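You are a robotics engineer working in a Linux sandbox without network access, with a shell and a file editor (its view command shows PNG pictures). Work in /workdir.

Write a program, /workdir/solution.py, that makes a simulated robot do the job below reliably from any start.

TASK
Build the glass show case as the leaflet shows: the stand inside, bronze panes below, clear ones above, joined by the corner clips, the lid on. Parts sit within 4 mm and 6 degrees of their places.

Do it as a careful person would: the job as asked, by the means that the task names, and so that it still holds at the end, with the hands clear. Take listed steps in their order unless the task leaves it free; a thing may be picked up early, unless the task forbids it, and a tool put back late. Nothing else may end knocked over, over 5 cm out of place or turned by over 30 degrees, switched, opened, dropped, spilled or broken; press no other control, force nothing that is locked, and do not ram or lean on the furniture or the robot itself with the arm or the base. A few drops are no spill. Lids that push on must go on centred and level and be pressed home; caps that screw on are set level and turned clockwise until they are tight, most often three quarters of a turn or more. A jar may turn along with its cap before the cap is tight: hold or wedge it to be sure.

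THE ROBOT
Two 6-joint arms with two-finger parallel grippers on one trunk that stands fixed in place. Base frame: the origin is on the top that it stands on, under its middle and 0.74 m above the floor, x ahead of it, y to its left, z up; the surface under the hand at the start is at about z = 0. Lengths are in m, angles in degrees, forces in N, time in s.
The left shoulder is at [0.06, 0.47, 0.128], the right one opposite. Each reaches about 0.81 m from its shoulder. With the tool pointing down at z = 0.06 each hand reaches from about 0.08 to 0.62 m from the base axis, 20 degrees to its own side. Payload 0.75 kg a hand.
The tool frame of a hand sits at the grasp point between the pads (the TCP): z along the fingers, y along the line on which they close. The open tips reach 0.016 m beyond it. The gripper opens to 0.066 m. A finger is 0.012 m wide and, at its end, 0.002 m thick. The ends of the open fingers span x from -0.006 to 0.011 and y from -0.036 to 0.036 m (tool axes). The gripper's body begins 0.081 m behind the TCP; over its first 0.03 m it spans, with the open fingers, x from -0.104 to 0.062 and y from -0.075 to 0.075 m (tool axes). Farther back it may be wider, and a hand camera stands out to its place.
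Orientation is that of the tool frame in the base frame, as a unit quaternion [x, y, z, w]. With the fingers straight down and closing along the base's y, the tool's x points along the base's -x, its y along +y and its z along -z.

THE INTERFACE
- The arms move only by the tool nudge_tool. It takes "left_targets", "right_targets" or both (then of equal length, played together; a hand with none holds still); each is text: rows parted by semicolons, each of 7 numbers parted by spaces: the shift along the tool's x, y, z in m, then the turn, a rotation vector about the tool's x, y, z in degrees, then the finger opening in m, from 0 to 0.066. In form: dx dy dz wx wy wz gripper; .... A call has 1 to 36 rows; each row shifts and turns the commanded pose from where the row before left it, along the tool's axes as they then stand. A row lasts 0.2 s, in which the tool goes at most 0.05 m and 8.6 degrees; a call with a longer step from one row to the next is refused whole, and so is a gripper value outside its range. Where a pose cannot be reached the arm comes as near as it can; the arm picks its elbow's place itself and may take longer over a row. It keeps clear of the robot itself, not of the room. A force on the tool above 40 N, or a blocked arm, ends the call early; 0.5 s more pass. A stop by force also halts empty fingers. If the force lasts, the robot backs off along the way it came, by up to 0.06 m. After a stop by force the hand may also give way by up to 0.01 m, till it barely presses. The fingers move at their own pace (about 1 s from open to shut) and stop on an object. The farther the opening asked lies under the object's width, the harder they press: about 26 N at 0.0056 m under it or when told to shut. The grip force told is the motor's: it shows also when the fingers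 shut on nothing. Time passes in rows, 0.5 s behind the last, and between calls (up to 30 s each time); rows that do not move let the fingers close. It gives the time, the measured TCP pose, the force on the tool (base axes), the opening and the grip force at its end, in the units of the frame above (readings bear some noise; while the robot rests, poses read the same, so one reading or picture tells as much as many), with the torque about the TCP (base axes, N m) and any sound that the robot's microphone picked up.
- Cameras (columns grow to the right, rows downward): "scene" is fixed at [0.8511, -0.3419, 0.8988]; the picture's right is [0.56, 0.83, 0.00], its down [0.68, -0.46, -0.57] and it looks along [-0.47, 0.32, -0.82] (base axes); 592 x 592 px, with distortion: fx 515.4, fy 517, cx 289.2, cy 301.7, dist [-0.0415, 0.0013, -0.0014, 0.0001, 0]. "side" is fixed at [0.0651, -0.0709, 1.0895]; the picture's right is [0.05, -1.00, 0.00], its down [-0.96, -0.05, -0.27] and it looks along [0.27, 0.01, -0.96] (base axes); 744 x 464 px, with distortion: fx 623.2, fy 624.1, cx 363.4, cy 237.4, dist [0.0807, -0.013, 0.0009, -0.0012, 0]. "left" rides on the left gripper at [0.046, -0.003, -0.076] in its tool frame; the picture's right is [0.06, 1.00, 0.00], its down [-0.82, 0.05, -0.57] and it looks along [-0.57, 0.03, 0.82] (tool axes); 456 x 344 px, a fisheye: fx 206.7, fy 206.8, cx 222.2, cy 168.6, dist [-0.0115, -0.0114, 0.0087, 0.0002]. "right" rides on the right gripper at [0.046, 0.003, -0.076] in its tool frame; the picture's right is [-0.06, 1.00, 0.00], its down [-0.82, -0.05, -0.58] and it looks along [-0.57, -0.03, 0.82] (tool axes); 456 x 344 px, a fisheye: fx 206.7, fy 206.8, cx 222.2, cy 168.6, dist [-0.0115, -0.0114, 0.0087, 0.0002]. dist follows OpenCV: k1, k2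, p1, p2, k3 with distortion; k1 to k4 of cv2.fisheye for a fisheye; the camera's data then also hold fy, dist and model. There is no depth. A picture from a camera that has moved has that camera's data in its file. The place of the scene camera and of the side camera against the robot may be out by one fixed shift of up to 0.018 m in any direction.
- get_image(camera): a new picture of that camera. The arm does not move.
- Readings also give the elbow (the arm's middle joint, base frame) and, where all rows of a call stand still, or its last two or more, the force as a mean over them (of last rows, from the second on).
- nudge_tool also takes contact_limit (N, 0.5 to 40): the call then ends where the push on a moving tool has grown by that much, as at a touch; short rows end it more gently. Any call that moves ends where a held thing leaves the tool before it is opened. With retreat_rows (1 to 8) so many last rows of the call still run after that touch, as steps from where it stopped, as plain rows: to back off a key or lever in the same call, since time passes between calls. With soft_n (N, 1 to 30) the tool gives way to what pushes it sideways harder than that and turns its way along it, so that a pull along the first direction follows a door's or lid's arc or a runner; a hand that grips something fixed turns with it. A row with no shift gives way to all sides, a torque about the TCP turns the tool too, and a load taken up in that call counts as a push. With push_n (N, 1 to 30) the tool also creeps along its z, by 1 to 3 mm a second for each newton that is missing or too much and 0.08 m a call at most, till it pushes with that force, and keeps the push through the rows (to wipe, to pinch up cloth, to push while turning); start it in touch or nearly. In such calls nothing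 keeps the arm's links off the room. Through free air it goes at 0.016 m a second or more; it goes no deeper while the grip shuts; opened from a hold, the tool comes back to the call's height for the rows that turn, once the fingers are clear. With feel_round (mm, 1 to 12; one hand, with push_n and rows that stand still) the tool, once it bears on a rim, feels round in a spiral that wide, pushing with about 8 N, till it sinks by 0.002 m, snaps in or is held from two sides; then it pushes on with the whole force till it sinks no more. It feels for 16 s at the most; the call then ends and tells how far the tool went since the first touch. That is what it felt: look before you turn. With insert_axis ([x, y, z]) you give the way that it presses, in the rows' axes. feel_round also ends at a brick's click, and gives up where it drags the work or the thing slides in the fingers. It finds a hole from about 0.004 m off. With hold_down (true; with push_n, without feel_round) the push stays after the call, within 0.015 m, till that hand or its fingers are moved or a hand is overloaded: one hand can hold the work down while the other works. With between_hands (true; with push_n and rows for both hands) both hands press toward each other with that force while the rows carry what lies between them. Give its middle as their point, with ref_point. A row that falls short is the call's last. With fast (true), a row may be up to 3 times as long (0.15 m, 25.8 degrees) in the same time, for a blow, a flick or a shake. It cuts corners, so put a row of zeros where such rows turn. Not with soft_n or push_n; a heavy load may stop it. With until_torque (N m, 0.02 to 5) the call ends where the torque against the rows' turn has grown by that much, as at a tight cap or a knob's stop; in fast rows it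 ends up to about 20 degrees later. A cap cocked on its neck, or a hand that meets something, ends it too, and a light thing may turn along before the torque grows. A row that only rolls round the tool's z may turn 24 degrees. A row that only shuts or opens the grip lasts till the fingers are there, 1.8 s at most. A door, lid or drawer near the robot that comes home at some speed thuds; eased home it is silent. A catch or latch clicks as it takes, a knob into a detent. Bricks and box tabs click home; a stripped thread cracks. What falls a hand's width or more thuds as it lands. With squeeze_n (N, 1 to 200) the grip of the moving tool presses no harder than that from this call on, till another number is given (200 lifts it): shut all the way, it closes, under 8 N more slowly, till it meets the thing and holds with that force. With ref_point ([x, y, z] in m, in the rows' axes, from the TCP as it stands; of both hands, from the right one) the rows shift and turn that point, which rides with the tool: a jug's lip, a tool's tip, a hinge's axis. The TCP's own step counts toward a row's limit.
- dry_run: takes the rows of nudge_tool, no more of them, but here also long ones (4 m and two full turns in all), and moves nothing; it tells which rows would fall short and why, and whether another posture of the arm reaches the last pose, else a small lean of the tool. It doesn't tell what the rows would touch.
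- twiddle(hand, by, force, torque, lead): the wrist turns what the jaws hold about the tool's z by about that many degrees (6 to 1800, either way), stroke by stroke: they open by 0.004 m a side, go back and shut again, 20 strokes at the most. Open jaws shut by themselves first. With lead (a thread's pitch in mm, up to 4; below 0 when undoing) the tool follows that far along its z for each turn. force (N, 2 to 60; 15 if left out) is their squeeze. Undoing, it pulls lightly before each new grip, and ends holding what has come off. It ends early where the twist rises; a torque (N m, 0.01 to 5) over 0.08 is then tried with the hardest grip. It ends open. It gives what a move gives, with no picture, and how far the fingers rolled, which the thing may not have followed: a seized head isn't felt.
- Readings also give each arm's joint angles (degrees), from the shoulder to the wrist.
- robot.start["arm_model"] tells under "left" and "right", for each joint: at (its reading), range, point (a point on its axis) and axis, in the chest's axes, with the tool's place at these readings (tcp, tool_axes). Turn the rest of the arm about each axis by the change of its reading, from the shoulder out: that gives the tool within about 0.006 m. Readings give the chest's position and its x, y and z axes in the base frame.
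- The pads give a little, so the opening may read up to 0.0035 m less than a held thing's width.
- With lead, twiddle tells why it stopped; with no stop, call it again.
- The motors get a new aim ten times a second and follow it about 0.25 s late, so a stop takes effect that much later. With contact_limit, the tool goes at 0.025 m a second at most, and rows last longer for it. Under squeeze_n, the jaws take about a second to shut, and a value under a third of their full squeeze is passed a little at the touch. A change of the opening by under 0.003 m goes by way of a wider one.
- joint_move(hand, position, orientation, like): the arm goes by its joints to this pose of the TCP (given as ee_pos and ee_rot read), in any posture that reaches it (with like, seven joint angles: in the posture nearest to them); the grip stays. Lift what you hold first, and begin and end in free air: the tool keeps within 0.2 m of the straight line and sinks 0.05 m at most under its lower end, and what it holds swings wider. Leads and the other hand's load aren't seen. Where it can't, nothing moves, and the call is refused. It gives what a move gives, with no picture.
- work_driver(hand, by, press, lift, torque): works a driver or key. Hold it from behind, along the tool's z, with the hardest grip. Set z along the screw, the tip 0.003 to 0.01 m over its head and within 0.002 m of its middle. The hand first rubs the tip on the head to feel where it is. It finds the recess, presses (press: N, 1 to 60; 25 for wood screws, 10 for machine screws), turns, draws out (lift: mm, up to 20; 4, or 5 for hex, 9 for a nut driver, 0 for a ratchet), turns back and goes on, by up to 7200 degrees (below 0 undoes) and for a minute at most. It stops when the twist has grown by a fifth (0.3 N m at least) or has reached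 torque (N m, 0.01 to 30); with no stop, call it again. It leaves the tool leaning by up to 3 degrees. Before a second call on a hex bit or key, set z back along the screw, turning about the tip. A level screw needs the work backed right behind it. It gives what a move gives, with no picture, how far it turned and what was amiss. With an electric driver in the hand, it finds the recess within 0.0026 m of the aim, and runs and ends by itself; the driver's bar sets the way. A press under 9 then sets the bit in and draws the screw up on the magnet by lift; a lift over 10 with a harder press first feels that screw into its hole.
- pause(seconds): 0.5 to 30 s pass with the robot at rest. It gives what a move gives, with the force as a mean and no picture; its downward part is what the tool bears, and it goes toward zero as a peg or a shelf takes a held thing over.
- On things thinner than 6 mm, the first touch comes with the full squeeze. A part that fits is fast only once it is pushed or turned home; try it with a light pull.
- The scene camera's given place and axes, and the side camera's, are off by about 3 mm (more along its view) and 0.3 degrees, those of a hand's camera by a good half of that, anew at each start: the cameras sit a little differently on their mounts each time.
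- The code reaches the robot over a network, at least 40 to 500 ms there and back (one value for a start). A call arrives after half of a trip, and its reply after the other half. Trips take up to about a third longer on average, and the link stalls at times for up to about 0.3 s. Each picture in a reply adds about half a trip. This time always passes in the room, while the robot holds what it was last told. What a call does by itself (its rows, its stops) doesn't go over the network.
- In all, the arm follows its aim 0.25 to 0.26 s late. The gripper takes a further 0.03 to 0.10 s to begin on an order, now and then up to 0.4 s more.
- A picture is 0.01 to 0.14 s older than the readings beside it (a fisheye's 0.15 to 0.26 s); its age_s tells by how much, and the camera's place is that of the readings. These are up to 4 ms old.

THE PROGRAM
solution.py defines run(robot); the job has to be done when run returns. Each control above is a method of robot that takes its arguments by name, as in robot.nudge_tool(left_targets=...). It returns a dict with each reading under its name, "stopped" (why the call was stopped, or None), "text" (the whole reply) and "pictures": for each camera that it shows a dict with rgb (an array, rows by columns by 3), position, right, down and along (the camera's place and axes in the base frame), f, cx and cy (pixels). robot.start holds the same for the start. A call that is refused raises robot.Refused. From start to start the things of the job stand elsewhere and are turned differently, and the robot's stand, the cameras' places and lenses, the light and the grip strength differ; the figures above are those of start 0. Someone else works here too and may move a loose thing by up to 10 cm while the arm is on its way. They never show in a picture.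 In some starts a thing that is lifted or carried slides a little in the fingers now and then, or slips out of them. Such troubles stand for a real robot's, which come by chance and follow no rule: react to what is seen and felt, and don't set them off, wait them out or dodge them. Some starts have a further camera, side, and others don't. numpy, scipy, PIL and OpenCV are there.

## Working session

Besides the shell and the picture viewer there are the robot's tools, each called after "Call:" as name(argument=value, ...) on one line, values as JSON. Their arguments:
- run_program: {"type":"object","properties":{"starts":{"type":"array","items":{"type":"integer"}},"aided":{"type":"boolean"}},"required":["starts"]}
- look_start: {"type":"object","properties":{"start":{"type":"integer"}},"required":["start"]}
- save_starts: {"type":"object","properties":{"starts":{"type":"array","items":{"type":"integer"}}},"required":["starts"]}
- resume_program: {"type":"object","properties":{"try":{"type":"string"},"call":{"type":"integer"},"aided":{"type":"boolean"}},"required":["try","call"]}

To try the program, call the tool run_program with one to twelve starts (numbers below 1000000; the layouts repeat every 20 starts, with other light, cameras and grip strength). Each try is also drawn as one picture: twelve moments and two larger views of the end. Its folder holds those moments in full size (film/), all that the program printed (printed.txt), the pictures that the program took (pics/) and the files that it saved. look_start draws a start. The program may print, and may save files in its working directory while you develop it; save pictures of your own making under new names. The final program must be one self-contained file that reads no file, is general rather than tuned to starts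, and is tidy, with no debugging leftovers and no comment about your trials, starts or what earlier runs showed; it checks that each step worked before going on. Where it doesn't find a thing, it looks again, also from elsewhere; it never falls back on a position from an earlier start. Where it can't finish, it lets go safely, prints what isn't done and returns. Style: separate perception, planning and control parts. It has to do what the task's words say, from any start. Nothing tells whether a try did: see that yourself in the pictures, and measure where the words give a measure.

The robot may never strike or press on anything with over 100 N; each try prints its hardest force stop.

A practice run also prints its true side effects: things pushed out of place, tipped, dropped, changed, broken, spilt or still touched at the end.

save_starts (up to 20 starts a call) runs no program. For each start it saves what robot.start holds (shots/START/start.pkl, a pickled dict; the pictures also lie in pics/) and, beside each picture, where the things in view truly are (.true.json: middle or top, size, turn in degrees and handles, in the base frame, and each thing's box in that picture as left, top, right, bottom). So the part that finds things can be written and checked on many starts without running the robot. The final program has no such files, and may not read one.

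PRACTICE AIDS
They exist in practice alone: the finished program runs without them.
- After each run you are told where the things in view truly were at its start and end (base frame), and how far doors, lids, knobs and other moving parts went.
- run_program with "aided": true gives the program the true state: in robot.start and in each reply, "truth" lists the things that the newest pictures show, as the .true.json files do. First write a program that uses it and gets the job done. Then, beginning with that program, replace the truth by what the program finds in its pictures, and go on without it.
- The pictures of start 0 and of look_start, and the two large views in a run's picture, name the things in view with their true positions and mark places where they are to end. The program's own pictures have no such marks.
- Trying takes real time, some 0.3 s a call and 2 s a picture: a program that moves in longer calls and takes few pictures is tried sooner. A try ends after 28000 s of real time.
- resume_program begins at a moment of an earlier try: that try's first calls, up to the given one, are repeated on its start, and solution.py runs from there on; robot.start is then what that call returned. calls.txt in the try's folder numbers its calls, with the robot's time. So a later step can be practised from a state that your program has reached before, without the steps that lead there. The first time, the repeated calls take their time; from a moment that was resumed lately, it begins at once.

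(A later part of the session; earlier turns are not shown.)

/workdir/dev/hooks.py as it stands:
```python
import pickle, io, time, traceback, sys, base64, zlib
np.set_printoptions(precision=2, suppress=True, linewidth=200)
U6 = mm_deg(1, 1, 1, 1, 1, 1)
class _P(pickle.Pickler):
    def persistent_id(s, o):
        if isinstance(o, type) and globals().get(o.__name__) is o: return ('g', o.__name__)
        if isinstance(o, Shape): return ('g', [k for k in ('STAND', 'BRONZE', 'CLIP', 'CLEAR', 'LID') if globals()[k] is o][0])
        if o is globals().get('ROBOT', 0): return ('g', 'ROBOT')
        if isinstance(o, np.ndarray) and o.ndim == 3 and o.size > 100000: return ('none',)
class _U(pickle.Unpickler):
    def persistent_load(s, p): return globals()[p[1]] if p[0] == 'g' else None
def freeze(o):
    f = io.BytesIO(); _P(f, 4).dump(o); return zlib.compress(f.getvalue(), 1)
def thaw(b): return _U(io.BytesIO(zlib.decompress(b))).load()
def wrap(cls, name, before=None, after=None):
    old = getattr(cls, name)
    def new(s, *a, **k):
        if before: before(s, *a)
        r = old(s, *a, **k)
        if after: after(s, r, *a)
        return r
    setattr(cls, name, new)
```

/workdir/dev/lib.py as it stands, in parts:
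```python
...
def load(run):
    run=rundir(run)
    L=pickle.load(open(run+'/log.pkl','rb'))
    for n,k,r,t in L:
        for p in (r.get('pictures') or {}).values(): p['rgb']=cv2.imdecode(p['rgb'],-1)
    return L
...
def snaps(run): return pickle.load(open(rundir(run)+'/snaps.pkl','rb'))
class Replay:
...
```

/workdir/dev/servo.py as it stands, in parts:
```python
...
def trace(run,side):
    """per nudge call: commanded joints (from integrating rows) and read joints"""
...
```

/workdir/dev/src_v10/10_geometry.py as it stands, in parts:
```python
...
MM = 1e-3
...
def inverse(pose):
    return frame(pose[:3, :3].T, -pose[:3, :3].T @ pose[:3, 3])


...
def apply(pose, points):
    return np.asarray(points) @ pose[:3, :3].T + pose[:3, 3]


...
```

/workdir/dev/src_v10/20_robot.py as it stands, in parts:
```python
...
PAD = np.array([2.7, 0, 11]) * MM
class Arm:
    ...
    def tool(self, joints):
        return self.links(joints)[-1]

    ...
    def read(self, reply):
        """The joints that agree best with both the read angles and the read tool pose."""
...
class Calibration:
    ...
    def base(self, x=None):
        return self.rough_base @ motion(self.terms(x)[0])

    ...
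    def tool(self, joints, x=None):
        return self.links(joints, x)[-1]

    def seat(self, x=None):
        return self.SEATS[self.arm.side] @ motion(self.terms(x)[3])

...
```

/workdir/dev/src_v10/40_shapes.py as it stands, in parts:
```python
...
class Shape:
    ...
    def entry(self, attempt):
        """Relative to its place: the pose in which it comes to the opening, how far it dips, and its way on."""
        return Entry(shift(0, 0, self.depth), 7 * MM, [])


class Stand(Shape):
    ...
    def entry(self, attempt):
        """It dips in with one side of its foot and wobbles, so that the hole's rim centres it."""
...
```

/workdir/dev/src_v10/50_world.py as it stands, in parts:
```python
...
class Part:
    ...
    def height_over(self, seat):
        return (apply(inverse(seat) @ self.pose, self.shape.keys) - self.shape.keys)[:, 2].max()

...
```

```bash
cd /workdir; grep -v "judged" runs/025_start462/trace.txt | awk '$1>=160 && $1<=215' | cut -c1-170; cat dev/meas.py; cat dev/lib.py
```

```text
160   slide 0.0
160 DELIVER left to -0.0 -61.0 27.3 final cost 1.2 lean 30
160 insert
161    moved l 29 off 0.9 -0.5 -2.8 0.8 0.3 -0.0 
162    moved r 17 off 0.9 -0.1 0.7 0.2 -0.1 -0.0 
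162   watcher at 62.1 -140.8 215.6
164    meas bronze pane sup 0.73 n 121 d 0.8 -0.7 0.4 -0.4 -0.7 -0.0
164    meas bronze pane sup 0.73 n 121 d 0.6 -0.7 4.4 -0.4 -0.8 -0.0
164    hold -2.0 0.3 -2.0 -0.3 0.3 0.2
164   survey keys -3.2 0.4 49.5 | -3.4 0.3 43.5 rot -0.7 3.2 -0.1 seat 0.0 0.0 0.0 0.0 0.0 0.0 w 4.4
165    moved l 6 off -1.0 -1.7 2.4 0.1 0.3 0.2 
168    lined 0.5 -0.2 0.5 | 0.6 0.2 0.0 rot -1.3 -0.3 -0.3
170    meas bronze pane sup 0.75 n 132 d -0.1 -0.5 0.6 -0.3 0.1 0.0
170    meas bronze pane sup 0.75 n 132 d -0.4 -0.5 4.6 -0.3 0.1 0.0
170    hold -2.1 0.2 -2.3 -0.2 0.1 0.2
170   survey keys -2.6 1.9 38.7 | -2.8 2.5 30.7 rot 0.3 4.2 0.3 seat 0.0 0.0 0.0 0.0 0.0 0.0 w 4.4
171    moved l 3 off -0.1 0.9 4.7 -0.1 0.1 0.1 
174    lined 0.5 -0.3 0.6 | 0.6 -0.4 0.1 rot -1.0 -0.3 -0.0
176    meas bronze pane sup 0.76 n 133 d 0.2 -0.5 0.1 -0.3 -0.1 0.0
176    meas bronze pane sup 0.76 n 133 d -0.1 -0.5 4.1 -0.3 -0.2 0.0
176    hold -2.2 0.3 -2.4 -0.2 0.2 0.1
176   survey keys -2.4 1.8 40.3 | -2.6 1.9 32.7 rot 0.7 4.0 0.1 seat 0.0 0.0 0.0 0.0 0.0 0.0 w 4.4
177    moved l 3 off -1.2 0.7 2.0 -0.1 0.0 0.2 
179    lined 0.2 0.1 0.2 | 0.2 0.1 0.0 rot -0.5 -0.1 -0.0
181    meas bronze pane sup 0.74 n 132 d 0.3 -0.7 0.1 -0.4 -0.2 0.0
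181    meas bronze pane sup 0.73 n 132 d -0.1 -0.7 4.1 -0.4 -0.2 0.0
181    hold -2.4 0.2 -2.3 -0.3 0.4 0.2
181   survey keys -2.7 1.3 33.2 | -3.0 1.3 25.8 rot 0.3 3.9 0.0 seat 0.0 0.0 0.0 0.0 0.0 0.0 w 4.4
182    stroked, above aim by 2.0 at 2.6 -59.9 43.8
183    moved l 7 off 0.8 0.7 4.7 -0.0 -0.0 0.1 contact
183   FAILED
184    moved l 6 off -0.2 0.7 3.6 -0.1 0.1 -0.1 
186    meas bronze pane sup 0.70 n 143 d 0.6 -1.1 -0.0 -0.6 -0.3 -0.0
186    meas bronze pane sup 0.70 n 143 d 0.8 -1.1 3.9 -0.6 -0.3 -0.0
186    hold -2.4 0.2 -2.1 -0.4 0.6 0.4
186   survey keys 3.7 -0.6 25.8 | 3.4 -1.0 34.0 rot -0.1 -4.3 -0.2 seat 0.0 0.0 0.0 0.0 0.0 0.0 w 4.4
187    moved l 1 off -1.5 0.6 -3.5 0.6 0.2 -0.2 
189    lined 0.4 -0.6 0.5 | 0.4 -0.4 0.1 rot -0.7 -0.2 -0.1
191    meas bronze pane sup 0.69 n 143 d 0.0 -0.7 0.3 -0.4 0.1 0.0
191    meas bronze pane sup 0.69 n 143 d 0.3 -0.7 4.2 -0.4 0.2 0.0
191    hold -2.3 0.2 -2.2 -0.3 0.5 0.2
191   survey keys 3.0 0.8 22.9 | 2.7 1.1 30.3 rot 0.3 -3.9 0.1 seat 0.0 0.0 0.0 0.0 0.0 0.0 w 4.4
191    lined 0.2 -0.2 0.0 | 0.2 0.2 -0.1 rot -0.4 -0.1 -0.2
192    stroked, above aim by 4.2 at -2.9 -61.8 46.0
193    moved l 7 off 0.7 1.0 7.6 -0.5 0.0 0.1 contact
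193   FAILED
194    moved l 5 off -1.0 0.7 5.4 -0.4 0.1 -0.1 
195    moved r 15 off 0.2 -0.4 1.4 0.0 0.1 0.1 
195   watcher at -88.2 -209.1 126.2
197    meas bronze pane sup 0.74 n 131 d -0.2 -0.4 0.2 -0.2 0.4 0.0
197    meas bronze pane sup 0.74 n 131 d -0.4 -0.4 4.2 -0.2 0.5 0.0
197    hold -1.9 0.2 -2.5 -0.2 -0.0 0.1
197   survey keys -1.3 1.4 33.4 | -1.6 1.0 25.3 rot 0.3 4.3 -0.2 seat 0.0 0.0 0.0 0.0 0.0 0.0 w 4.4
198    moved l 1 off 0.4 0.6 0.8 0.0 0.1 -0.0 
201    lined 0.1 -1.0 0.1 | 0.1 -0.9 -0.1 rot -0.8 -0.1 -0.1
203    meas bronze pane sup 0.76 n 130 d 0.3 -0.5 0.2 -0.3 -0.0 -0.0
203    meas bronze pane sup 0.76 n 130 d -0.0 -0.5 4.2 -0.3 -0.0 -0.0
203    hold -1.7 0.1 -2.7 -0.2 -0.0 0.2
203   survey keys -2.5 1.8 33.0 | -2.8 1.9 25.2 rot 0.1 4.1 0.0 seat 0.0 0.0 0.0 0.0 0.0 0.0 w 4.4
206    lined 0.2 0.7 0.2 | 0.2 0.7 -0.0 rot -0.6 -0.1 -0.0
207    stroked, above aim by 4.6 at 3.8 -62.8 46.4
208    moved l 7 off -0.9 -1.0 8.3 -0.3 -0.3 -0.1 contact
208   FAILED
209    moved l 5 off 0.8 0.4 0.1 0.0 0.0 0.1 
211    meas bronze pane sup 0.73 n 127 d 0.7 -1.1 -0.0 -0.6 -0.7 0.1
211    meas bronze pane sup 0.73 n 127 d 1.0 -1.1 4.0 -0.6 -0.8 0.1
211    hold -2.5 0.2 -2.3 -0.5 0.7 0.3
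211   survey keys 2.6 -2.9 21.9 | 2.2 -2.6 30.9 rot -0.4 -4.7 0.2 seat 0.0 0.0 0.0 0.0 0.0 0.0 w 4.4
212    lined 0.2 -0.6 0.4 | 0.2 -0.2 -0.0 rot -1.1 -0.2 -0.1
213    stroked, above aim by 0.2 at -4.3 -58.6 42.0
214    moved l 7 off -0.5 0.8 5.2 -0.4 0.1 0.1 contact
214   FAILED
215    moved l 6 off -0.1 0.7 3.7 -0.5 0.2 0.0 
# usage: meas.py run [idx ...]  : redo measure calls; compare with truth; draw those listed
exec(open('dev/lib.py').read())
run=sys.argv[1];want=[int(a) for a in sys.argv[2:] if a.isdigit()];L=load(run);ims=[]
TR={'stand':'display stand','clip':'corner clip','lid':'case lid'}
CEN={'stand':(0,0,.034),'clip':(.009,.009,0),'lid':(0,0,.0215)}
pl=[t for l in L for t in (l[2].get('truth') or []) if t['name']=='case plinth']
for tag,i,b in snaps(run):
    if tag!='measure' or (want and i not in want): continue
    ROBOT=Replay(L,i);S,views,guesses,*rest=thaw(b)
    for v in views: refill(v,L)
    guesses={p:(g[0],np.diag(p.shape.slack) if p.shape is BRONZE and p.holder is None else g[1]) for p,g in guesses.items()}
    r=S.measure(views,guesses,*rest);o=[]
    for p,f in r.items():
        c=apply(f.pose,CEN.get(p.shape.name,(0,0,.0545)));s='%s %.2f/%d'%(p.shape.name,f.support,f.count)
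        T=[t for v in views for t in (L[v.index][2].get('truth') or []) if t['name']==TR.get(p.shape.name,p.shape.name)]
        if T:
            t=min(T,key=lambda t:np.linalg.norm(np.array(t['centre'])-(*pl[0]['centre'][:2],0)-c))
            s+=' err %s tilt %.1f/%d'%(((c-t['centre']+(*pl[0]['centre'][:2],0))/MM).round(1),np.degrees(np.arccos(abs(f.pose[2,2]))),t['tilt'])
        o.append(s)
    print(i,' | '.join(o))
    if want:
        for v in views:
            if 'z' in sys.argv:
                u=v.project(list(r.values())[0].pose[None,:3,3])[0];u=np.clip(u,(75,57),(381,287));ims.append(show(v,FITS[-1],6,crop=(u[0]-75,u[1]-57,u[0]+75,u[1]+57)))
            else: ims.append(show(v,FITS[-1],2))
if ims: save('v/a.png',ims,2)
import os; os.environ["OMP_NUM_THREADS"]="1"; os.environ["OPENBLAS_NUM_THREADS"]="1"
import glob,pickle,time,sys
for f in sorted(glob.glob('/workdir/src/*.py')): exec(compile(open(f).read(),f,'exec'))
exec(open('/workdir/dev/hooks.py').read())
def save(name,imgs,cols=2):
    h=max(i.shape[0] for i in imgs);w=max(i.shape[1] for i in imgs);rows=(len(imgs)+cols-1)//cols
    W=np.zeros((rows*h,cols*w,3),np.uint8)
    for k,i in enumerate(imgs): W[k//cols*h:k//cols*h+i.shape[0],k%cols*w:k%cols*w+i.shape[1]]=i
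    cv2.imwrite(name,W[...,::-1])
def show(view,fit=None,scale=2,gamma=.7,crop=None,pts=None):
    img=cv2.resize((255*(view.rgb.clip(0,255)/255)**gamma).astype(np.uint8),None,fx=scale,fy=scale,interpolation=cv2.INTER_CUBIC)
    def dot(u,col):
        u=(u+.5)*scale-.5
        if np.abs(u).max()<5000: cv2.circle(img,(int(u[0]*16),int(u[1]*16)),14 if scale>1.5 else 9,col,-1,cv2.LINE_AA,4)
    if fit is not None:
        k=0
        for p in fit.probes:
            n=len(p.points)
            if p.view is view:
                mv=(fit.offsets-fit.misses)[k:k+n,0]; hit=(fit.strengths*np.exp(-.5*(fit.misses/.9)**2))[k:k+n].max(1,initial=0)
                for u,h in zip(p.pixels+mv[:,None]*p.normals,hit): dot(u,(0,80,255) if h>.4 else (255,0,0))
            k+=n
    if pts is not None:
        for u in view.project(pts): dot(u,(255,0,255))
    if crop is not None:
        x0,y0,x1,y1=[int(c*scale) for c in crop]; img=img[max(y0,0):y1,max(x0,0):x1]
    return img
def tool_of(r,h): return frame(Rotation.from_quat(r[h+'_ee_rot']).as_matrix(),r[h+'_ee_pos'])

def load(run):
    run=rundir(run)
    L=pickle.load(open(run+'/log.pkl','rb'))
    for n,k,r,t in L:
        for p in (r.get('pictures') or {}).values(): p['rgb']=cv2.imdecode(p['rgb'],-1)
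    return L
def rectify(v,T,us,vs,step,grid,gamma=.5):
    a,b=np.meshgrid(np.arange(*us,step),np.arange(*vs,step));u=v.project(apply(T,np.stack([a,b,a*0],-1)*MM))
    im=(255*(v.colours(u,v.rgb).clip(0,255)/255)**gamma*v.inside(u,0)[...,None]).astype(np.uint8)
    for g in range(-2000,2000,grid):
        if us[0]<=g<us[1]: c=int((g-us[0])/step);im[::4,c]=(255,0,0);cv2.putText(im,str(g),(c+1,10),0,.35,(255,0,0))
        if vs[0]<=g<vs[1]: c=int((g-vs[0])/step);im[c,::4]=(255,0,0);cv2.putText(im,str(g),(0,c-1),0,.35,(255,0,0))
    return im

import json
def rundir(run):
    if isinstance(run,str) and ':' in run: return '/workdir/runs/%03d_start%s'%(int(run.split(':')[0]),run.split(':')[1])
    return sorted(glob.glob('/workdir/runs/%03d_*'%run))[0] if not isinstance(run,str) else run
def snaps(run): return pickle.load(open(rundir(run)+'/snaps.pkl','rb'))
class Replay:
    def __init__(s,L,i=0): s.L,s.i,s.start=L,i,L[0][2]
    def get_image(s,camera):
        s.i+=1;assert s.L[s.i][0]=='get_image',s.L[s.i][0];return s.L[s.i][2]
def refill(v,L):
    c=L[v.index][1]['camera'];w=View(L[v.index][2]['pictures'][c],v.gains if hasattr(v,'gains') else white_balance(start_of(3)['pictures'][c]));v.rgb,v.smooth=w.rgb,w.smooth;return v
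FITS=[]
wrap(Fit,'__init__',None,lambda s,*a:(FITS.append(s),FITS.__delitem__(slice(0,-20))))
def start_of(n): return pickle.load(open(f'/workdir/shots/{n}/start.pkl','rb'))
def truth_of(n): return [t for f in glob.glob(f'/workdir/shots/{n}/pics/*.true.json') for t in json.load(open(f))['things']]

wrap(Sight,'find_camera',None,lambda s,r,h,v,n:setattr(v,'located',r))
def _calstate(s,d):
    s.__dict__.update(d)
    if 'lessons' not in d:
        I=np.linalg.inv(s.covariance);w,V=np.linalg.eigh(I-np.eye(24));A=(V*np.sqrt(w.clip(1e-6))).T
        s.lessons=list(np.c_[A,np.linalg.solve(A.T,I@s.x)].reshape(4,6,25));s.TOO_ODD=1e9
Calibration.__setstate__=_calstate
```

```bash
cd /workdir; python3 dev/meas.py 25:462 181 191 288 2>&1 | tail; python3 dev/meas.py 25:462 | awk '$1>=60 && $1<=430' | uniq -w4 | cut -c1-120
```

```text
181 bronze pane 0.74/132 err [0.2 0.  0.2] tilt 3.9/4
181 bronze pane 0.73/132 err [0.2 0.  0.1] tilt 3.9/4
191 bronze pane 0.69/143 err [-0.1  0.3 -0.8] tilt 3.9/4
191 bronze pane 0.69/143 err [-0.2  0.3 -0.8] tilt 3.9/4
288 bronze pane 0.60/141 err [-0.3 -0.1  0.6] tilt 3.8/4
288 bronze pane 0.60/141 err [-0.3 -0.1  0.7] tilt 3.8/4
61 bronze pane 0.37/64 err [-0.   0.  -0.5] tilt 0.0/0
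74 bronze pane 0.67/145 err [ 0.2 -0.4  0.5] tilt 4.0/4
80 bronze pane 0.63/118 err [0.2 0.4 0.6] tilt 3.7/4
86 bronze pane 0.62/115 err [ 0.3 -1.3  1.2] tilt 0.9/0
90 bronze pane 0.65/108 err [ 0.4 -1.1  0.2] tilt 1.0/0
93 bronze pane 0.57/64 err [ 1.3  0.  -0.5] tilt 0.8/0
110 bronze pane 0.11/37 err [   0.1 -122.    -0.2] tilt 0.0/0
112 bronze pane 0.64/59 err [ 1.2  0.  -0.5] tilt 0.8/0
126 bronze pane 0.13/23 err [  -0.1 -122.    -0.2] tilt 0.0/0
129 bronze pane 0.50/63 err [-0.1  1.1 -0.4] tilt 0.1/0
151 bronze pane 0.15/88 err [   0.2 -122.    -0.2] tilt 0.0/0
153 bronze pane 0.82/37 err [-0.3  0.9 -0.8] tilt 3.3/3
164 bronze pane 0.73/121 err [-0.7  0.9 -0.8] tilt 3.3/3
170 bronze pane 0.75/132 err [-0.3  0.1 -0.7] tilt 4.2/4
176 bronze pane 0.76/133 err [-0.3  0.8  0.2] tilt 4.0/4
181 bronze pane 0.74/132 err [0.2 0.  0.2] tilt 3.9/4
186 bronze pane 0.70/143 err [-0.5  0.7 -0.4] tilt 4.3/4
191 bronze pane 0.69/143 err [-0.1  0.3 -0.8] tilt 3.9/4
197 bronze pane 0.74/131 err [-0.7  0.1  0. ] tilt 4.3/4
203 bronze pane 0.76/130 err [-0.2  0.3 -0.2] tilt 4.1/4
211 bronze pane 0.73/127 err [0.1 0.4 0. ] tilt 4.7/5
218 bronze pane 0.66/128 err [-0.3  0.  -0.7] tilt 4.0/4
224 bronze pane 0.68/129 err [-0.1  0.5 -0.7] tilt 4.4/5
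233 bronze pane 0.76/130 err [-0.4 -0.3  0. ] tilt 3.3/3
237 bronze pane 0.68/132 err [-0.3 -0.5 -0.3] tilt 4.2/4
242 bronze pane 0.61/106 err [-0.5  0.  -0.2] tilt 0.2/0
246 bronze pane 0.51/62 err [-0.1 -0.  -0.5] tilt 0.1/0
257 bronze pane 0.71/115 err [-0.4  0.1  1.4] tilt 3.4/4
261 bronze pane 0.70/114 err [-0.4  0.9  1.8] tilt 4.3/5
268 bronze pane 0.71/106 err [0.7 0.3 0.6] tilt 0.4/0
273 bronze pane 0.52/59 err [-0.8  0.  -0.2] tilt 0.2/0
284 bronze pane 0.72/131 err [ 0.1 -0.2 -1.9] tilt 4.4/4
288 bronze pane 0.60/141 err [-0.3 -0.1  0.6] tilt 3.8/4
293 bronze pane 0.60/108 err [ 0.   0.2 -0.3] tilt 0.1/0
297 bronze pane 0.61/99 err [-0.  -0.2 -0.3] tilt 0.3/0
300 bronze pane 0.57/47 err [0.4 0.3 0.6] tilt 0.4/0
316 bronze pane 0.29/44 err [ 60.6 -60.8  -0.2] tilt 0.2/0
318 bronze pane 0.58/50 err [-0.   0.4 -0.1] tilt 0.1/0
329 bronze pane 0.65/150 err [-0.4  0.4  0.3] tilt 4.0/4
335 bronze pane 0.58/133 err [-0.   0.3  0.1] tilt 4.4/4
343 bronze pane 0.57/114 err [0.2 0.1 1.1] tilt 0.3/1
347 bronze pane 0.57/90 err [0.2 0.1 0. ] tilt 0.3/0
349 bronze pane 0.63/63 err [ 0.   0.9 -0.7] tilt 0.0/0
363 bronze pane 0.58/152 err [-1.2  0.9 -0.5] tilt 5.2/4
370 bronze pane 0.60/158 err [ 0.4 -1.  -0.3] tilt 1.5/2
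377 bronze pane 0.59/161 err [-1.  -0.6  0.7] tilt 4.6/4
383 bronze pane 0.57/159 err [-0.1 -1.2  0.4] tilt 5.4/5
390 bronze pane 0.57/138 err [-0.3 -2.   0.5] tilt 5.0/4
398 bronze pane 0.62/158 err [-0.1  0.1 -0.2] tilt 6.1/6
405 bronze pane 0.61/159 err [ 0.8 -0.2  0.4] tilt 3.6/3
411 bronze pane 0.70/160 err [-0.2 -0.  -0. ] tilt 4.1/5
418 bronze pane 0.68/110 err [0.3 0.2 0.1] tilt 0.4/0
423 bronze pane 0.61/115 err [-0.1  0.2 -0.8] tilt 0.3/0
425 clip 0.61/97 err [-0.5  0.6  0.4] tilt 0.3/0
429 clip 0.59/86 err [ 0.4  0.6 -0.1] tilt 0.9/0
```

```bash
cd /workdir; cat > dev/enters.py <<'EOF'
# per insertion attempt: posture and outcome -> dev/enters.pkl
exec(open('dev/lib.py').read())
R=[]
for d in sorted(sum([glob.glob('runs/'+g) for g in sys.argv[1:]],[])):
    if not os.path.exists(d+'/snaps.pkl'): continue
    ROBOT=Replay([(0,0,0)],0)
    T=[l.split() for l in open(d+'/trace.txt')]
    for tag,i,b in snaps(d):
        if tag!='enter': continue
        try: B,h,place,seat,entry=thaw(b)
        except Exception as e: print(d,i,e);continue
        nxt=[w for w in T if int(w[0])>i or int(w[0])==i and False]
        out=next((w[1] for w in nxt if w[1] in('ENTERED','FAILED','TROUBLE')),'?')
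        st=next((w for w in nxt if w[1]=='stroked,'),None)
        prev=[w for w in T if int(w[0])<=i and w[1] in('insert','FAILED')];k=0
        while prev[-1-k][1]=='FAILED':k+=1
        p=h.part;sh=p.shape;mid=sh.keys.mean(0);aim=apply(seat@entry.touch,mid)/MM
        e=(np.array(st[-3:],float)-aim) if st else np.zeros(3)
        R.append(dict(run=d[5:],i=i,shape=sh.name,side=h.side,q=np.degrees(h.joints),lean=np.degrees(np.arccos(-h.tool()[2,2])),k=k,out=out,place=place[:3,3]/MM,high=p.height_over(seat@entry.touch)/MM,err=seat[:3,:3].T@e,above=float(st[5]) if st else 0,plinth=-B.world.base[:2,3],width=h.grip.width/MM,pad=apply(inverse(h.hold),PAD)/MM))
pickle.dump(R,open('dev/enters.pkl','wb'));print(len(R))
EOF
timeout 560 python3 dev/enters.py "020_*" "021_*" "024_*" "025_*" | tail -3
cat > /tmp/a.py <<'EOF'
import pickle,numpy as np
R=pickle.load(open('/workdir/dev/enters.pkl','rb'))
for sh in ('stand','bronze pane','clip','clear pane','lid'):
    S=[r for r in R if r['shape']==sh and not r['run'].startswith('024') or r['shape']==sh and 'pane' not in sh]
    print(sh)
    for lo,hi in ((0,35),(35,42),(42,50),(50,60),(60,75),(75,95),(95,120),(120,180)):
        s=[r for r in S if lo<=r['q'][2]<hi]
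        if s: print('  elbow',lo,hi,'first %d/%d'%(sum(r['out']=='ENTERED' and r['k']==0 for r in s),sum(r['k']==0 for r in s)),'all %d/%d'%(sum(r['out']=='ENTERED' for r in s),len(s)),'rms err',np.sqrt(np.mean([r['err'][:2]**2 for r in s],0)).round(1),'high %.1f'%np.mean([r['high'] for r in s]))
EOF
python3 /tmp/a.py
```

```text
893
stand
  elbow 35 42 first 0/0 all 2/2 rms err [1.9 0.9] high 3.9
  elbow 42 50 first 7/10 all 8/11 rms err [0.6 0.7] high 6.8
  elbow 50 60 first 9/10 all 11/15 rms err [0.7 0.7] high 8.0
  elbow 60 75 first 14/23 all 20/38 rms err [0.5 0.8] high 7.1
  elbow 75 95 first 5/5 all 5/14 rms err [0.6 0.5] high 8.4
  elbow 95 120 first 2/2 all 2/2 rms err [0.6 0.8] high 8.6
bronze pane
  elbow 35 42 first 4/4 all 5/6 rms err [0.9 0.6] high 7.6
  elbow 42 50 first 5/6 all 7/12 rms err [1.1 0.8] high 8.7
  elbow 50 60 first 25/36 all 27/48 rms err [1.3 1.1] high 7.8
  elbow 60 75 first 34/53 all 62/95 rms err [1.2 1. ] high 7.6
  elbow 75 95 first 19/22 all 19/25 rms err [1.2 0.5] high 7.3
  elbow 95 120 first 23/26 all 26/29 rms err [0.6 0.7] high 7.1
  elbow 120 180 first 1/1 all 1/1 rms err [1.1 0.7] high 4.9
clip
  elbow 0 35 first 0/0 all 2/3 rms err [0.6 0.5] high 12.4
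  elbow 35 42 first 3/6 all 3/13 rms err [1.6 0.6] high 10.3
  elbow 42 50 first 2/4 all 3/9 rms err [0.7 0.6] high 8.4
  elbow 50 60 first 46/65 all 68/106 rms err [0.8 0.6] high 8.2
  elbow 60 75 first 85/109 all 104/139 rms err [0.8 0.7] high 7.5
  elbow 75 95 first 8/9 all 10/11 rms err [0.6 0.4] high 6.8
  elbow 120 180 first 0/1 all 1/2 rms err [0.6 0.7] high 6.7
clear pane
  elbow 35 42 first 9/10 all 9/10 rms err [0.7 1.1] high 9.1
  elbow 42 50 first 33/33 all 34/34 rms err [0.8 0.7] high 7.0
  elbow 50 60 first 35/36 all 36/37 rms err [0.9 0.8] high 6.8
  elbow 60 75 first 50/53 all 53/56 rms err [0.8 0.6] high 8.1
  elbow 75 95 first 1/1 all 1/1 rms err [0.3 0.2] high 8.9
  elbow 120 180 first 1/1 all 1/1 rms err [8.1 1.6] high 20.3
lid
  elbow 42 50 first 1/1 all 1/1 rms err [3.  2.1] high 7.9
  elbow 50 60 first 22/23 all 22/23 rms err [1.5 1.7] high 7.9
  elbow 60 75 first 18/18 all 19/19 rms err [0.9 1.3] high 6.4
```

```bash
cd /workdir; cat > /tmp/a.py <<'EOF'
import pickle,numpy as np,collections
R=pickle.load(open('/workdir/dev/enters.pkl','rb'))
S=[r for r in R if r['shape']=='bronze pane' and not r['run'].startswith('024')]
g=collections.defaultdict(list)
for r in S: g[(tuple(r['plinth'].round(2)+0),tuple(r['place'].round()+0))].append(r)
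for k in sorted(g):
    s=g[k];print([float(x) for x in k[0]],[float(x) for x in k[1]],'first %d/%d'%(sum(r['out']=='ENTERED' and r['k']==0 for r in s),sum(r['k']==0 for r in s)),'all %d/%d'%(sum(r['out']=='ENTERED' for r in s),len(s)),'rms',np.sqrt(np.mean([r['err'][:2]**2 for r in s],0)).round(1),'lean %.0f elbow %.0f'%(np.mean([r['lean'] for r in s]),np.mean([r['q'][2] for r in s])))
for r in S:
    if r['out']!='ENTERED': print(r['run'],r['i'],r['k'],r['place'][:2].round(),'err',r['err'].round(1),'above',r['above'],'high %.0f'%r['high'],'lean %.0f'%r['lean'],'elbow %.0f'%r['q'][2],r['out'])
EOF
python3 /tmp/a.py
```

```text
[0.24, -0.06] [-61.0, 0.0, 27.0] first 1/1 all 1/1 rms [1.9 0.6] lean 21 elbow 77
[0.24, -0.06] [0.0, -61.0, 27.0] first 1/1 all 1/1 rms [0.5 0.9] lean 26 elbow 102
[0.24, -0.06] [0.0, 61.0, 27.0] first 0/1 all 1/2 rms [0.2 0.4] lean 5 elbow 63
[0.24, -0.06] [61.0, 0.0, 27.0] first 1/1 all 1/1 rms [0.  0.1] lean 35 elbow 77
[0.24, -0.05] [-61.0, 0.0, 27.0] first 1/2 all 2/7 rms [1.4 1.7] lean 19 elbow 71
[0.24, -0.05] [0.0, -61.0, 27.0] first 2/2 all 2/2 rms [0.2 0.2] lean 27 elbow 103
[0.24, -0.05] [0.0, 61.0, 27.0] first 1/2 all 2/3 rms [0.7 1.4] lean 3 elbow 61
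[0.24, -0.05] [61.0, 0.0, 27.0] first 2/2 all 2/2 rms [1.3 0.8] lean 35 elbow 78
[0.24, -0.04] [-61.0, 0.0, 27.0] first 1/1 all 1/1 rms [1.1 2. ] lean 11 elbow 62
[0.24, -0.04] [0.0, -61.0, 27.0] first 1/1 all 1/1 rms [1.  0.3] lean 26 elbow 102
[0.24, -0.04] [0.0, 61.0, 27.0] first 1/1 all 1/1 rms [0.1 1. ] lean 4 elbow 65
[0.24, -0.04] [61.0, 0.0, 27.0] first 0/1 all 1/3 rms [1.8 0.8] lean 18 elbow 53
[0.25, -0.06] [-61.0, 0.0, 27.0] first 2/4 all 4/6 rms [0.4 0.2] lean 17 elbow 70
[0.25, -0.06] [0.0, -61.0, 27.0] first 3/4 all 4/5 rms [0.4 0.9] lean 28 elbow 103
[0.25, -0.06] [0.0, 61.0, 27.0] first 2/4 all 4/9 rms [1.  0.9] lean 4 elbow 61
[0.25, -0.06] [61.0, 0.0, 27.0] first 4/4 all 4/4 rms [0.8 0.7] lean 35 elbow 77
[0.25, -0.05] [-61.0, 0.0, 27.0] first 1/2 all 2/3 rms [1.5 0.8] lean 18 elbow 71
[0.25, -0.05] [0.0, -61.0, 27.0] first 1/2 all 2/3 rms [0.5 1. ] lean 31 elbow 104
[0.25, -0.05] [0.0, 61.0, 27.0] first 2/2 all 2/2 rms [1.  0.4] lean 3 elbow 60
[0.25, -0.05] [61.0, 0.0, 27.0] first 2/2 all 2/2 rms [0.3 0.2] lean 23 elbow 57
[0.25, -0.04] [-61.0, 0.0, 27.0] first 0/2 all 2/4 rms [0.8 0.9] lean 16 elbow 68
[0.25, -0.04] [0.0, -61.0, 27.0] first 2/2 all 2/2 rms [0.4 0.1] lean 26 elbow 103
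[0.25, -0.04] [0.0, 61.0, 27.0] first 1/2 all 2/5 rms [3.6 2.1] lean 6 elbow 60
[0.25, -0.04] [61.0, 0.0, 27.0] first 2/2 all 2/2 rms [1.  0.5] lean 35 elbow 79
[0.26, -0.06] [-61.0, 0.0, 27.0] first 1/3 all 3/7 rms [1.6 0.6] lean 18 elbow 71
[0.26, -0.06] [0.0, -61.0, 27.0] first 3/3 all 3/3 rms [0.3 0.4] lean 26 elbow 102
[0.26, -0.06] [0.0, 61.0, 27.0] first 3/3 all 3/3 rms [0.6 0.6] lean 4 elbow 64
[0.26, -0.06] [61.0, 0.0, 27.0] first 3/3 all 3/3 rms [0.5 0.5] lean 27 elbow 65
[0.26, -0.05] [-61.0, 0.0, 27.0] first 2/3 all 3/4 rms [1.3 0.7] lean 19 elbow 72
[0.26, -0.05] [0.0, -61.0, 27.0] first 3/3 all 3/3 rms [0.5 0.4] lean 26 elbow 103
[0.26, -0.05] [0.0, 61.0, 27.0] first 1/3 all 3/6 rms [0.9 1. ] lean 4 elbow 63
[0.26, -0.05] [61.0, 0.0, 27.0] first 3/3 all 3/3 rms [0.9 0.3] lean 19 elbow 53
[0.27, -0.05] [-61.0, 0.0, 27.0] first 1/1 all 1/1 rms [0.1 0.4] lean 21 elbow 77
[0.27, -0.05] [0.0, -61.0, 27.0] first 1/1 all 1/1 rms [0.5 0.6] lean 26 elbow 103
[0.27, -0.05] [0.0, 61.0, 27.0] first 0/1 all 1/4 rms [1.4 1.2] lean 4 elbow 63
[0.27, -0.05] [61.0, 0.0, 27.0] first 0/1 all 1/2 rms [0.6 1. ] lean 16 elbow 48
[0.28, -0.05] [-61.0, 0.0, 27.0] first 1/1 all 1/1 rms [0.8 0.3] lean 20 elbow 76
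[0.28, -0.05] [0.0, -61.0, 27.0] first 1/1 all 1/1 rms [1.2 0.5] lean 26 elbow 102
[0.28, -0.05] [0.0, 61.0, 27.0] first 0/1 all 1/2 rms [1.1 1.3] lean 4 elbow 64
[0.28, -0.05] [61.0, 0.0, 27.0] first 0/1 all 1/2 rms [0.7 0.4] lean 30 elbow 71
[0.29, -0.05] [-61.0, 0.0, 27.0] first 1/1 all 1/1 rms [0.8 0.4] lean 20 elbow 70
[0.29, -0.05] [0.0, -61.0, 27.0] first 1/1 all 1/1 rms [1.  0.4] lean 26 elbow 99
[0.29, -0.05] [0.0, 61.0, 27.0] first 1/1 all 1/1 rms [1.3 0.7] lean 5 elbow 59
[0.29, -0.05] [61.0, 0.0, 27.0] first 1/1 all 1/1 rms [0.5 0. ] lean 35 elbow 68
[0.29, 0.0] [-61.0, 0.0, 27.0] first 0/1 all 1/4 rms [0.5 1.1] lean 4 elbow 59
[0.29, 0.0] [0.0, -61.0, 27.0] first 1/2 all 1/7 rms [0.8 0.8] lean 30 elbow 46
[0.29, 0.0] [0.0, 61.0, 27.0] first 1/1 all 1/1 rms [0.1 0.7] lean 35 elbow 93
[0.29, 0.0] [5.0, 175.0, 15.0] first 1/1 all 1/1 rms [1.1 0.7] lean 36 elbow 125
[0.29, 0.0] [61.0, 0.0, 27.0] first 1/1 all 1/1 rms [0.5 0.4] lean 19 elbow 66
[0.29, 0.0] [131.0, 175.0, 15.0] first 1/1 all 1/1 rms [0.  0.7] lean 35 elbow 100
[0.3, -0.05] [-61.0, 0.0, 27.0] first 1/1 all 1/1 rms [0.1 0. ] lean 20 elbow 71
[0.3, -0.05] [0.0, -61.0, 27.0] first 0/1 all 1/2 rms [0.6 1.6] lean 31 elbow 101
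[0.3, -0.05] [0.0, 61.0, 27.0] first 1/1 all 1/1 rms [0.6 0.3] lean 5 elbow 49
[0.3, -0.05] [61.0, 0.0, 27.0] first 0/1 all 1/2 rms [0.8 0.5] lean 31 elbow 63
[0.3, 0.0] [-61.0, 0.0, 27.0] first 1/1 all 1/1 rms [1.4 0.2] lean 3 elbow 53
[0.3, 0.0] [0.0, -61.0, 27.0] first 1/1 all 1/1 rms [0.3 0.6] lean 34 elbow 51
[0.3, 0.0] [0.0, 61.0, 27.0] first 0/1 all 1/3 rms [0.6 0.5] lean 5 elbow 71
[0.3, 0.0] [61.0, 0.0, 27.0] first 1/1 all 1/1 rms [0.6 0.3] lean 20 elbow 65
[0.31, -0.05] [-61.0, 0.0, 27.0] first 1/1 all 1/1 rms [1.5 0.4] lean 20 elbow 67
[0.31, -0.05] [0.0, -61.0, 27.0] first 1/1 all 1/1 rms [0.3 0.4] lean 30 elbow 99
[0.31, -0.05] [0.0, 61.0, 27.0] first 1/1 all 1/1 rms [0.1 0.8] lean 5 elbow 57
[0.31, -0.05] [61.0, 0.0, 27.0] first 1/1 all 1/1 rms [0.4 0.2] lean 35 elbow 67
[0.31, -0.04] [-61.0, 0.0, 27.0] first 1/1 all 1/1 rms [1.6 0.1] lean 19 elbow 67
[0.31, -0.04] [0.0, -61.0, 27.0] first 1/1 all 1/1 rms [1.3 0.6] lean 26 elbow 98
[0.31, -0.04] [0.0, 61.0, 27.0] first 1/1 all 1/1 rms [0.9 0.8] lean 4 elbow 57
[0.31, -0.04] [61.0, 0.0, 27.0] first 1/1 all 1/1 rms [0.9 0.5] lean 35 elbow 68
[0.31, -0.02] [-61.0, 0.0, 27.0] first 1/1 all 1/1 rms [1.9 2. ] lean 4 elbow 51
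[0.31, -0.02] [0.0, -61.0, 27.0] first 1/1 all 1/1 rms [0.  0.2] lean 35 elbow 52
[0.31, -0.02] [0.0, 61.0, 27.0] first 0/1 all 1/3 rms [0.8 0.4] lean 5 elbow 72
[0.31, -0.02] [61.0, 0.0, 27.0] first 1/1 all 1/1 rms [0.4 0.3] lean 20 elbow 65
[0.31, -0.01] [-61.0, 0.0, 27.0] first 3/5 all 5/11 rms [0.9 1.1] lean 4 elbow 59
[0.31, -0.01] [0.0, -61.0, 27.0] first 5/5 all 5/5 rms [0.8 1.1] lean 35 elbow 50
[0.31, -0.01] [0.0, 61.0, 27.0] first 5/5 all 5/5 rms [0.8 0.6] lean 4 elbow 70
[0.31, -0.01] [61.0, 0.0, 27.0] first 6/6 all 6/6 rms [2.4 1.1] lean 16 elbow 59
[0.31, 0.0] [-61.0, 0.0, 27.0] first 2/3 all 3/6 rms [1.1 1.1] lean 9 elbow 65
[0.31, 0.0] [0.0, -61.0, 27.0] first 2/3 all 3/4 rms [0.3 0.4] lean 33 elbow 48
[0.31, 0.0] [0.0, 61.0, 27.0] first 1/3 all 3/6 rms [0.8 0.8] lean 4 elbow 70
[0.31, 0.0] [61.0, 0.0, 27.0] first 2/3 all 3/5 rms [0.8 1.1] lean 18 elbow 63
[0.31, 0.01] [-61.0, 0.0, 27.0] first 1/1 all 1/1 rms [0.9 0.2] lean 3 elbow 50
[0.31, 0.01] [0.0, -61.0, 27.0] first 1/1 all 1/1 rms [0.5 0.5] lean 51 elbow 58
[0.31, 0.01] [0.0, 61.0, 27.0] first 1/1 all 1/1 rms [0.1 0.5] lean 4 elbow 73
[0.31, 0.01] [61.0, 0.0, 27.0] first 0/1 all 1/2 rms [1.6 0.8] lean 15 elbow 54
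020_start341 147 0 [-61.   0.] err [-0.8  0.7 -0.5] above 4.5 high 10 lean 20 elbow 74 FAILED
020_start342 112 0 [ 0. 61.] err [0.3 0.5 0.9] above 5.9 high 8 lean 5 elbow 74 FAILED
020_start342 118 1 [ 0. 61.] err [-0.4  0.4  0.8] above 5.8 high 8 lean 3 elbow 67 FAILED
020_start346 100 0 [ 0. 61.] err [-0.6  1.4 -0.9] above 4.1 high 6 lean 4 elbow 74 FAILED
020_start346 175 0 [-61.   0.] err [1.7 0.3 1. ] above 6.0 high 14 lean 4 elbow 49 FAILED
020_start346 182 1 [-61.   0.] err [1.  0.1 0.9] above 5.8 high 10 lean 5 elbow 66 FAILED
020_start346 190 2 [-61.   0.] err [ 1.3 -0.2  2.7] above 7.7 high 7 lean 3 elbow 51 FAILED
020_start348 99 0 [ 0. 61.] err [ 1.4 -0.3 -6.5] above -1.5 high -1 lean 6 elbow 54 FAILED
020_start348 126 1 [ 0. 61.] err [-7.8 -3.7 -5. ] above -0.0 high -0 lean 8 elbow 63 FAILED
020_start348 152 2 [ 0. 61.] err [-1.3 -2.9  3.5] above 8.5 high 10 lean 7 elbow 59 FAILED
020_start348 223 0 [-61.   0.] err [-0.6 -1.  -4.3] above 0.7 high 8 lean 20 elbow 74 FAILED
020_start350 127 0 [ 0. 61.] err [0.3 2.  1.1] above 6.1 high 8 lean 4 elbow 67 FAILED
020_start350 150 1 [ 0. 61.] err [ 2.7 -0.9 -4.3] above 0.7 high 10 lean 5 elbow 59 FAILED
020_start350 167 2 [ 0. 61.] err [-0.1  1.1  0.8] above 5.8 high 8 lean 5 elbow 66 FAILED
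020_start350 201 0 [61. -0.] err [-0.6 -1.3 -2. ] above 3.0 high 9 lean 20 elbow 57 FAILED
020_start352 120 0 [ -0. -61.] err [-0.3  0.6 -1. ] above 4.0 high 7 lean 34 elbow 51 FAILED
020_start354 75 0 [ -0. -61.] err [0.6 2.2 1. ] above 6.0 high 8 lean 26 elbow 99 FAILED
020_start354 141 0 [61. -0.] err [-0.7  0.3  0.2] above 5.2 high 10 lean 35 elbow 69 FAILED
020_start359 96 0 [ 0. 61.] err [ 1.4 -1.1 -4. ] above 1.0 high 6 lean 4 elbow 64 FAILED
020_start359 116 1 [ 0. 61.] err [ 2.1 -1.5 -6.6] above -1.6 high 6 lean 4 elbow 57 FAILED
020_start359 132 2 [ 0. 61.] err [0.7 0.4 0.7] above 5.7 high 11 lean 4 elbow 64 FAILED
020_start359 146 3 [ 0. 61.] err [ 0.1 -0.4  2. ] above 7.0 high 6 lean 5 elbow 59 FAILED
020_start359 214 0 [-61.   0.] err [ 0.7  0.1 -7. ] above -2.0 high 8 lean 20 elbow 75 FAILED
020_start362 247 0 [-61.   0.] err [ 0.8 -0.1 -0.1] above 4.9 high 14 lean 4 elbow 51 FAILED
021_start361 181 0 [ -0. -61.] err [0.2 1.9 0.8] above 5.8 high 8 lean 26 elbow 103 FAILED
021_start361 221 0 [ 0. 61.] err [-0.3  0.8 -5.4] above -0.4 high 8 lean 3 elbow 60 FAILED
021_start363 151 0 [-61.   0.] err [ 1.3 -0.7 -4.1] above 0.9 high 10 lean 20 elbow 74 FAILED
021_start368 95 0 [ 0. 61.] err [0.9 1.7 0.3] above 5.3 high 6 lean 4 elbow 64 FAILED
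021_start368 158 0 [-61.   0.] err [-1.1 -1.   1.6] above 6.6 high 9 lean 20 elbow 75 FAILED
021_start368 169 1 [-61.   0.] err [-1.9 -1.2  0.2] above 5.2 high 9 lean 13 elbow 63 FAILED
021_start368 179 2 [-61.   0.] err [-1.7 -0.9  1.7] above 6.7 high 7 lean 22 elbow 77 FAILED
021_start368 198 3 [-61.   0.] err [-0.8 -3.  -0.3] above 4.7 high 9 lean 14 elbow 64 FAILED
021_start368 223 4 [-61.   0.] err [ 0.8  0.1 -0.1] above 4.9 high 8 lean 24 elbow 79 FAILED
021_start371 68 0 [ -0. -61.] err [ 0.9  0.9 -0.4] above 4.6 high 7 lean 28 elbow 103 FAILED
021_start371 169 0 [-61.   0.] err [-2.  -1.1  0.5] above 5.5 high 7 lean 20 elbow 74 FAILED
021_start373 171 0 [-61.   0.] err [-1.7 -0.1  0.3] above 5.3 high 9 lean 20 elbow 74 FAILED
021_start373 186 1 [-61.   0.] err [-0.3  0.1  0.2] above 5.2 high 7 lean 14 elbow 64 FAILED
021_start373 202 2 [-61.   0.] err [-2.6 -0.1  2.3] above 7.3 high 6 lean 23 elbow 79 FAILED
021_start376 89 0 [ 0. 61.] err [ 1.2 -1.   0.6] above 5.6 high 7 lean 4 elbow 59 FAILED
021_start376 146 0 [-61.   0.] err [-1.  -1.3  1.3] above 6.3 high 7 lean 21 elbow 75 FAILED
021_start377 89 0 [ 0. 61.] err [-1.4 -1.8  0.6] above 5.6 high 8 lean 4 elbow 60 FAILED
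021_start377 121 0 [61. -0.] err [-0.  -0.5 -2.9] above 2.1 high 6 lean 34 elbow 78 FAILED
021_start378 101 0 [ 0. 61.] err [ 0.2 -1.7  1.7] above 6.7 high 8 lean 4 elbow 62 FAILED
021_start378 111 1 [ 0. 61.] err [ 0.  -1.   0.1] above 5.1 high 8 lean 4 elbow 67 FAILED
021_start382 101 0 [ 0. 61.] err [-1.  -0.  -0.2] above 4.8 high 6 lean 5 elbow 74 FAILED
021_start382 106 1 [ 0. 61.] err [-0.7  0.5  0.6] above 5.6 high 6 lean 4 elbow 67 FAILED
025_start352 97 0 [ 0. 61.] err [ 0.3 -0.4  0.1] above 5.1 high 7 lean 4 elbow 74 FAILED
025_start352 103 1 [ 0. 61.] err [-0.1  0.1 -0.2] above 4.8 high 7 lean 3 elbow 67 FAILED
025_start352 148 0 [61. -0.] err [-0.8 -1.   0.3] above 5.3 high 5 lean 19 elbow 65 FAILED
025_start352 157 1 [61. -0.] err [-1.4 -1.6  1.6] above 6.6 high 13 lean 12 elbow 51 FAILED
025_start460 254 0 [-61.   0.] err [ 0.6 -0.5 -2.1] above 2.9 high 11 lean 2 elbow 54 FAILED
025_start460 262 1 [-61.   0.] err [ 0.   0.4 -0.6] above 4.4 high 8 lean 6 elbow 68 FAILED
025_start460 283 2 [-61.   0.] err [-1.3  3.3  0.4] above 5.4 high 10 lean 2 elbow 55 FAILED
025_start460 290 3 [-61.   0.] err [ 1.5  0.3 -0.4] above 4.6 high 7 lean 8 elbow 70 FAILED
025_start460 301 4 [-61.   0.] err [1.1 0.  0.3] above 5.3 high 9 lean 1 elbow 59 FAILED
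025_start461 159 0 [-61.   0.] err [-0.3 -0.1 -1.8] above 3.2 high 7 lean 21 elbow 77 FAILED
025_start462 181 0 [ -0. -61.] err [ 0.3 -1.1 -3. ] above 2.0 high 10 lean 34 elbow 50 FAILED
025_start462 191 1 [ -0. -61.] err [ 0.   0.8 -0.8] above 4.2 high 7 lean 27 elbow 43 FAILED
025_start462 206 2 [ -0. -61.] err [-0.9  0.3 -0.4] above 4.6 high 12 lean 34 elbow 49 FAILED
025_start462 212 3 [ -0. -61.] err [ 1.4 -0.9 -4.8] above 0.2 high 8 lean 27 elbow 43 FAILED
025_start462 219 4 [ -0. -61.] err [ 0.6 -1.1 -5.6] above -0.6 high 11 lean 35 elbow 52 FAILED
025_start462 226 5 [ -0. -61.] err [ 0.4  0.8 -0.2] above 4.8 high 8 lean 27 elbow 42 FAILED
025_start462 378 0 [-61.   0.] err [0.3 0.9 0.5] above 5.5 high 6 lean 4 elbow 52 FAILED
025_start462 392 1 [-61.   0.] err [ 0.5  0.6 -1.2] above 3.8 high 8 lean 3 elbow 65 FAILED
025_start462 406 2 [-61.   0.] err [ 0.8  0.9 -0. ] above 5.0 high 9 lean 3 elbow 52 FAILED
025_start466 138 0 [61. -0.] err [ 0.6 -1.1  0.7] above 5.7 high 9 lean 20 elbow 62 FAILED
025_start469 108 0 [ 0. 61.] err [ 0.3  0.4 -2.3] above 2.7 high 9 lean 3 elbow 59 FAILED
025_start470 142 0 [61. -0.] err [-1.8 -0.7  0.3] above 5.3 high 6 lean 20 elbow 59 FAILED
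025_start470 148 1 [61. -0.] err [-1.7 -1.   0.7] above 5.7 high 8 lean 12 elbow 39 FAILED
```

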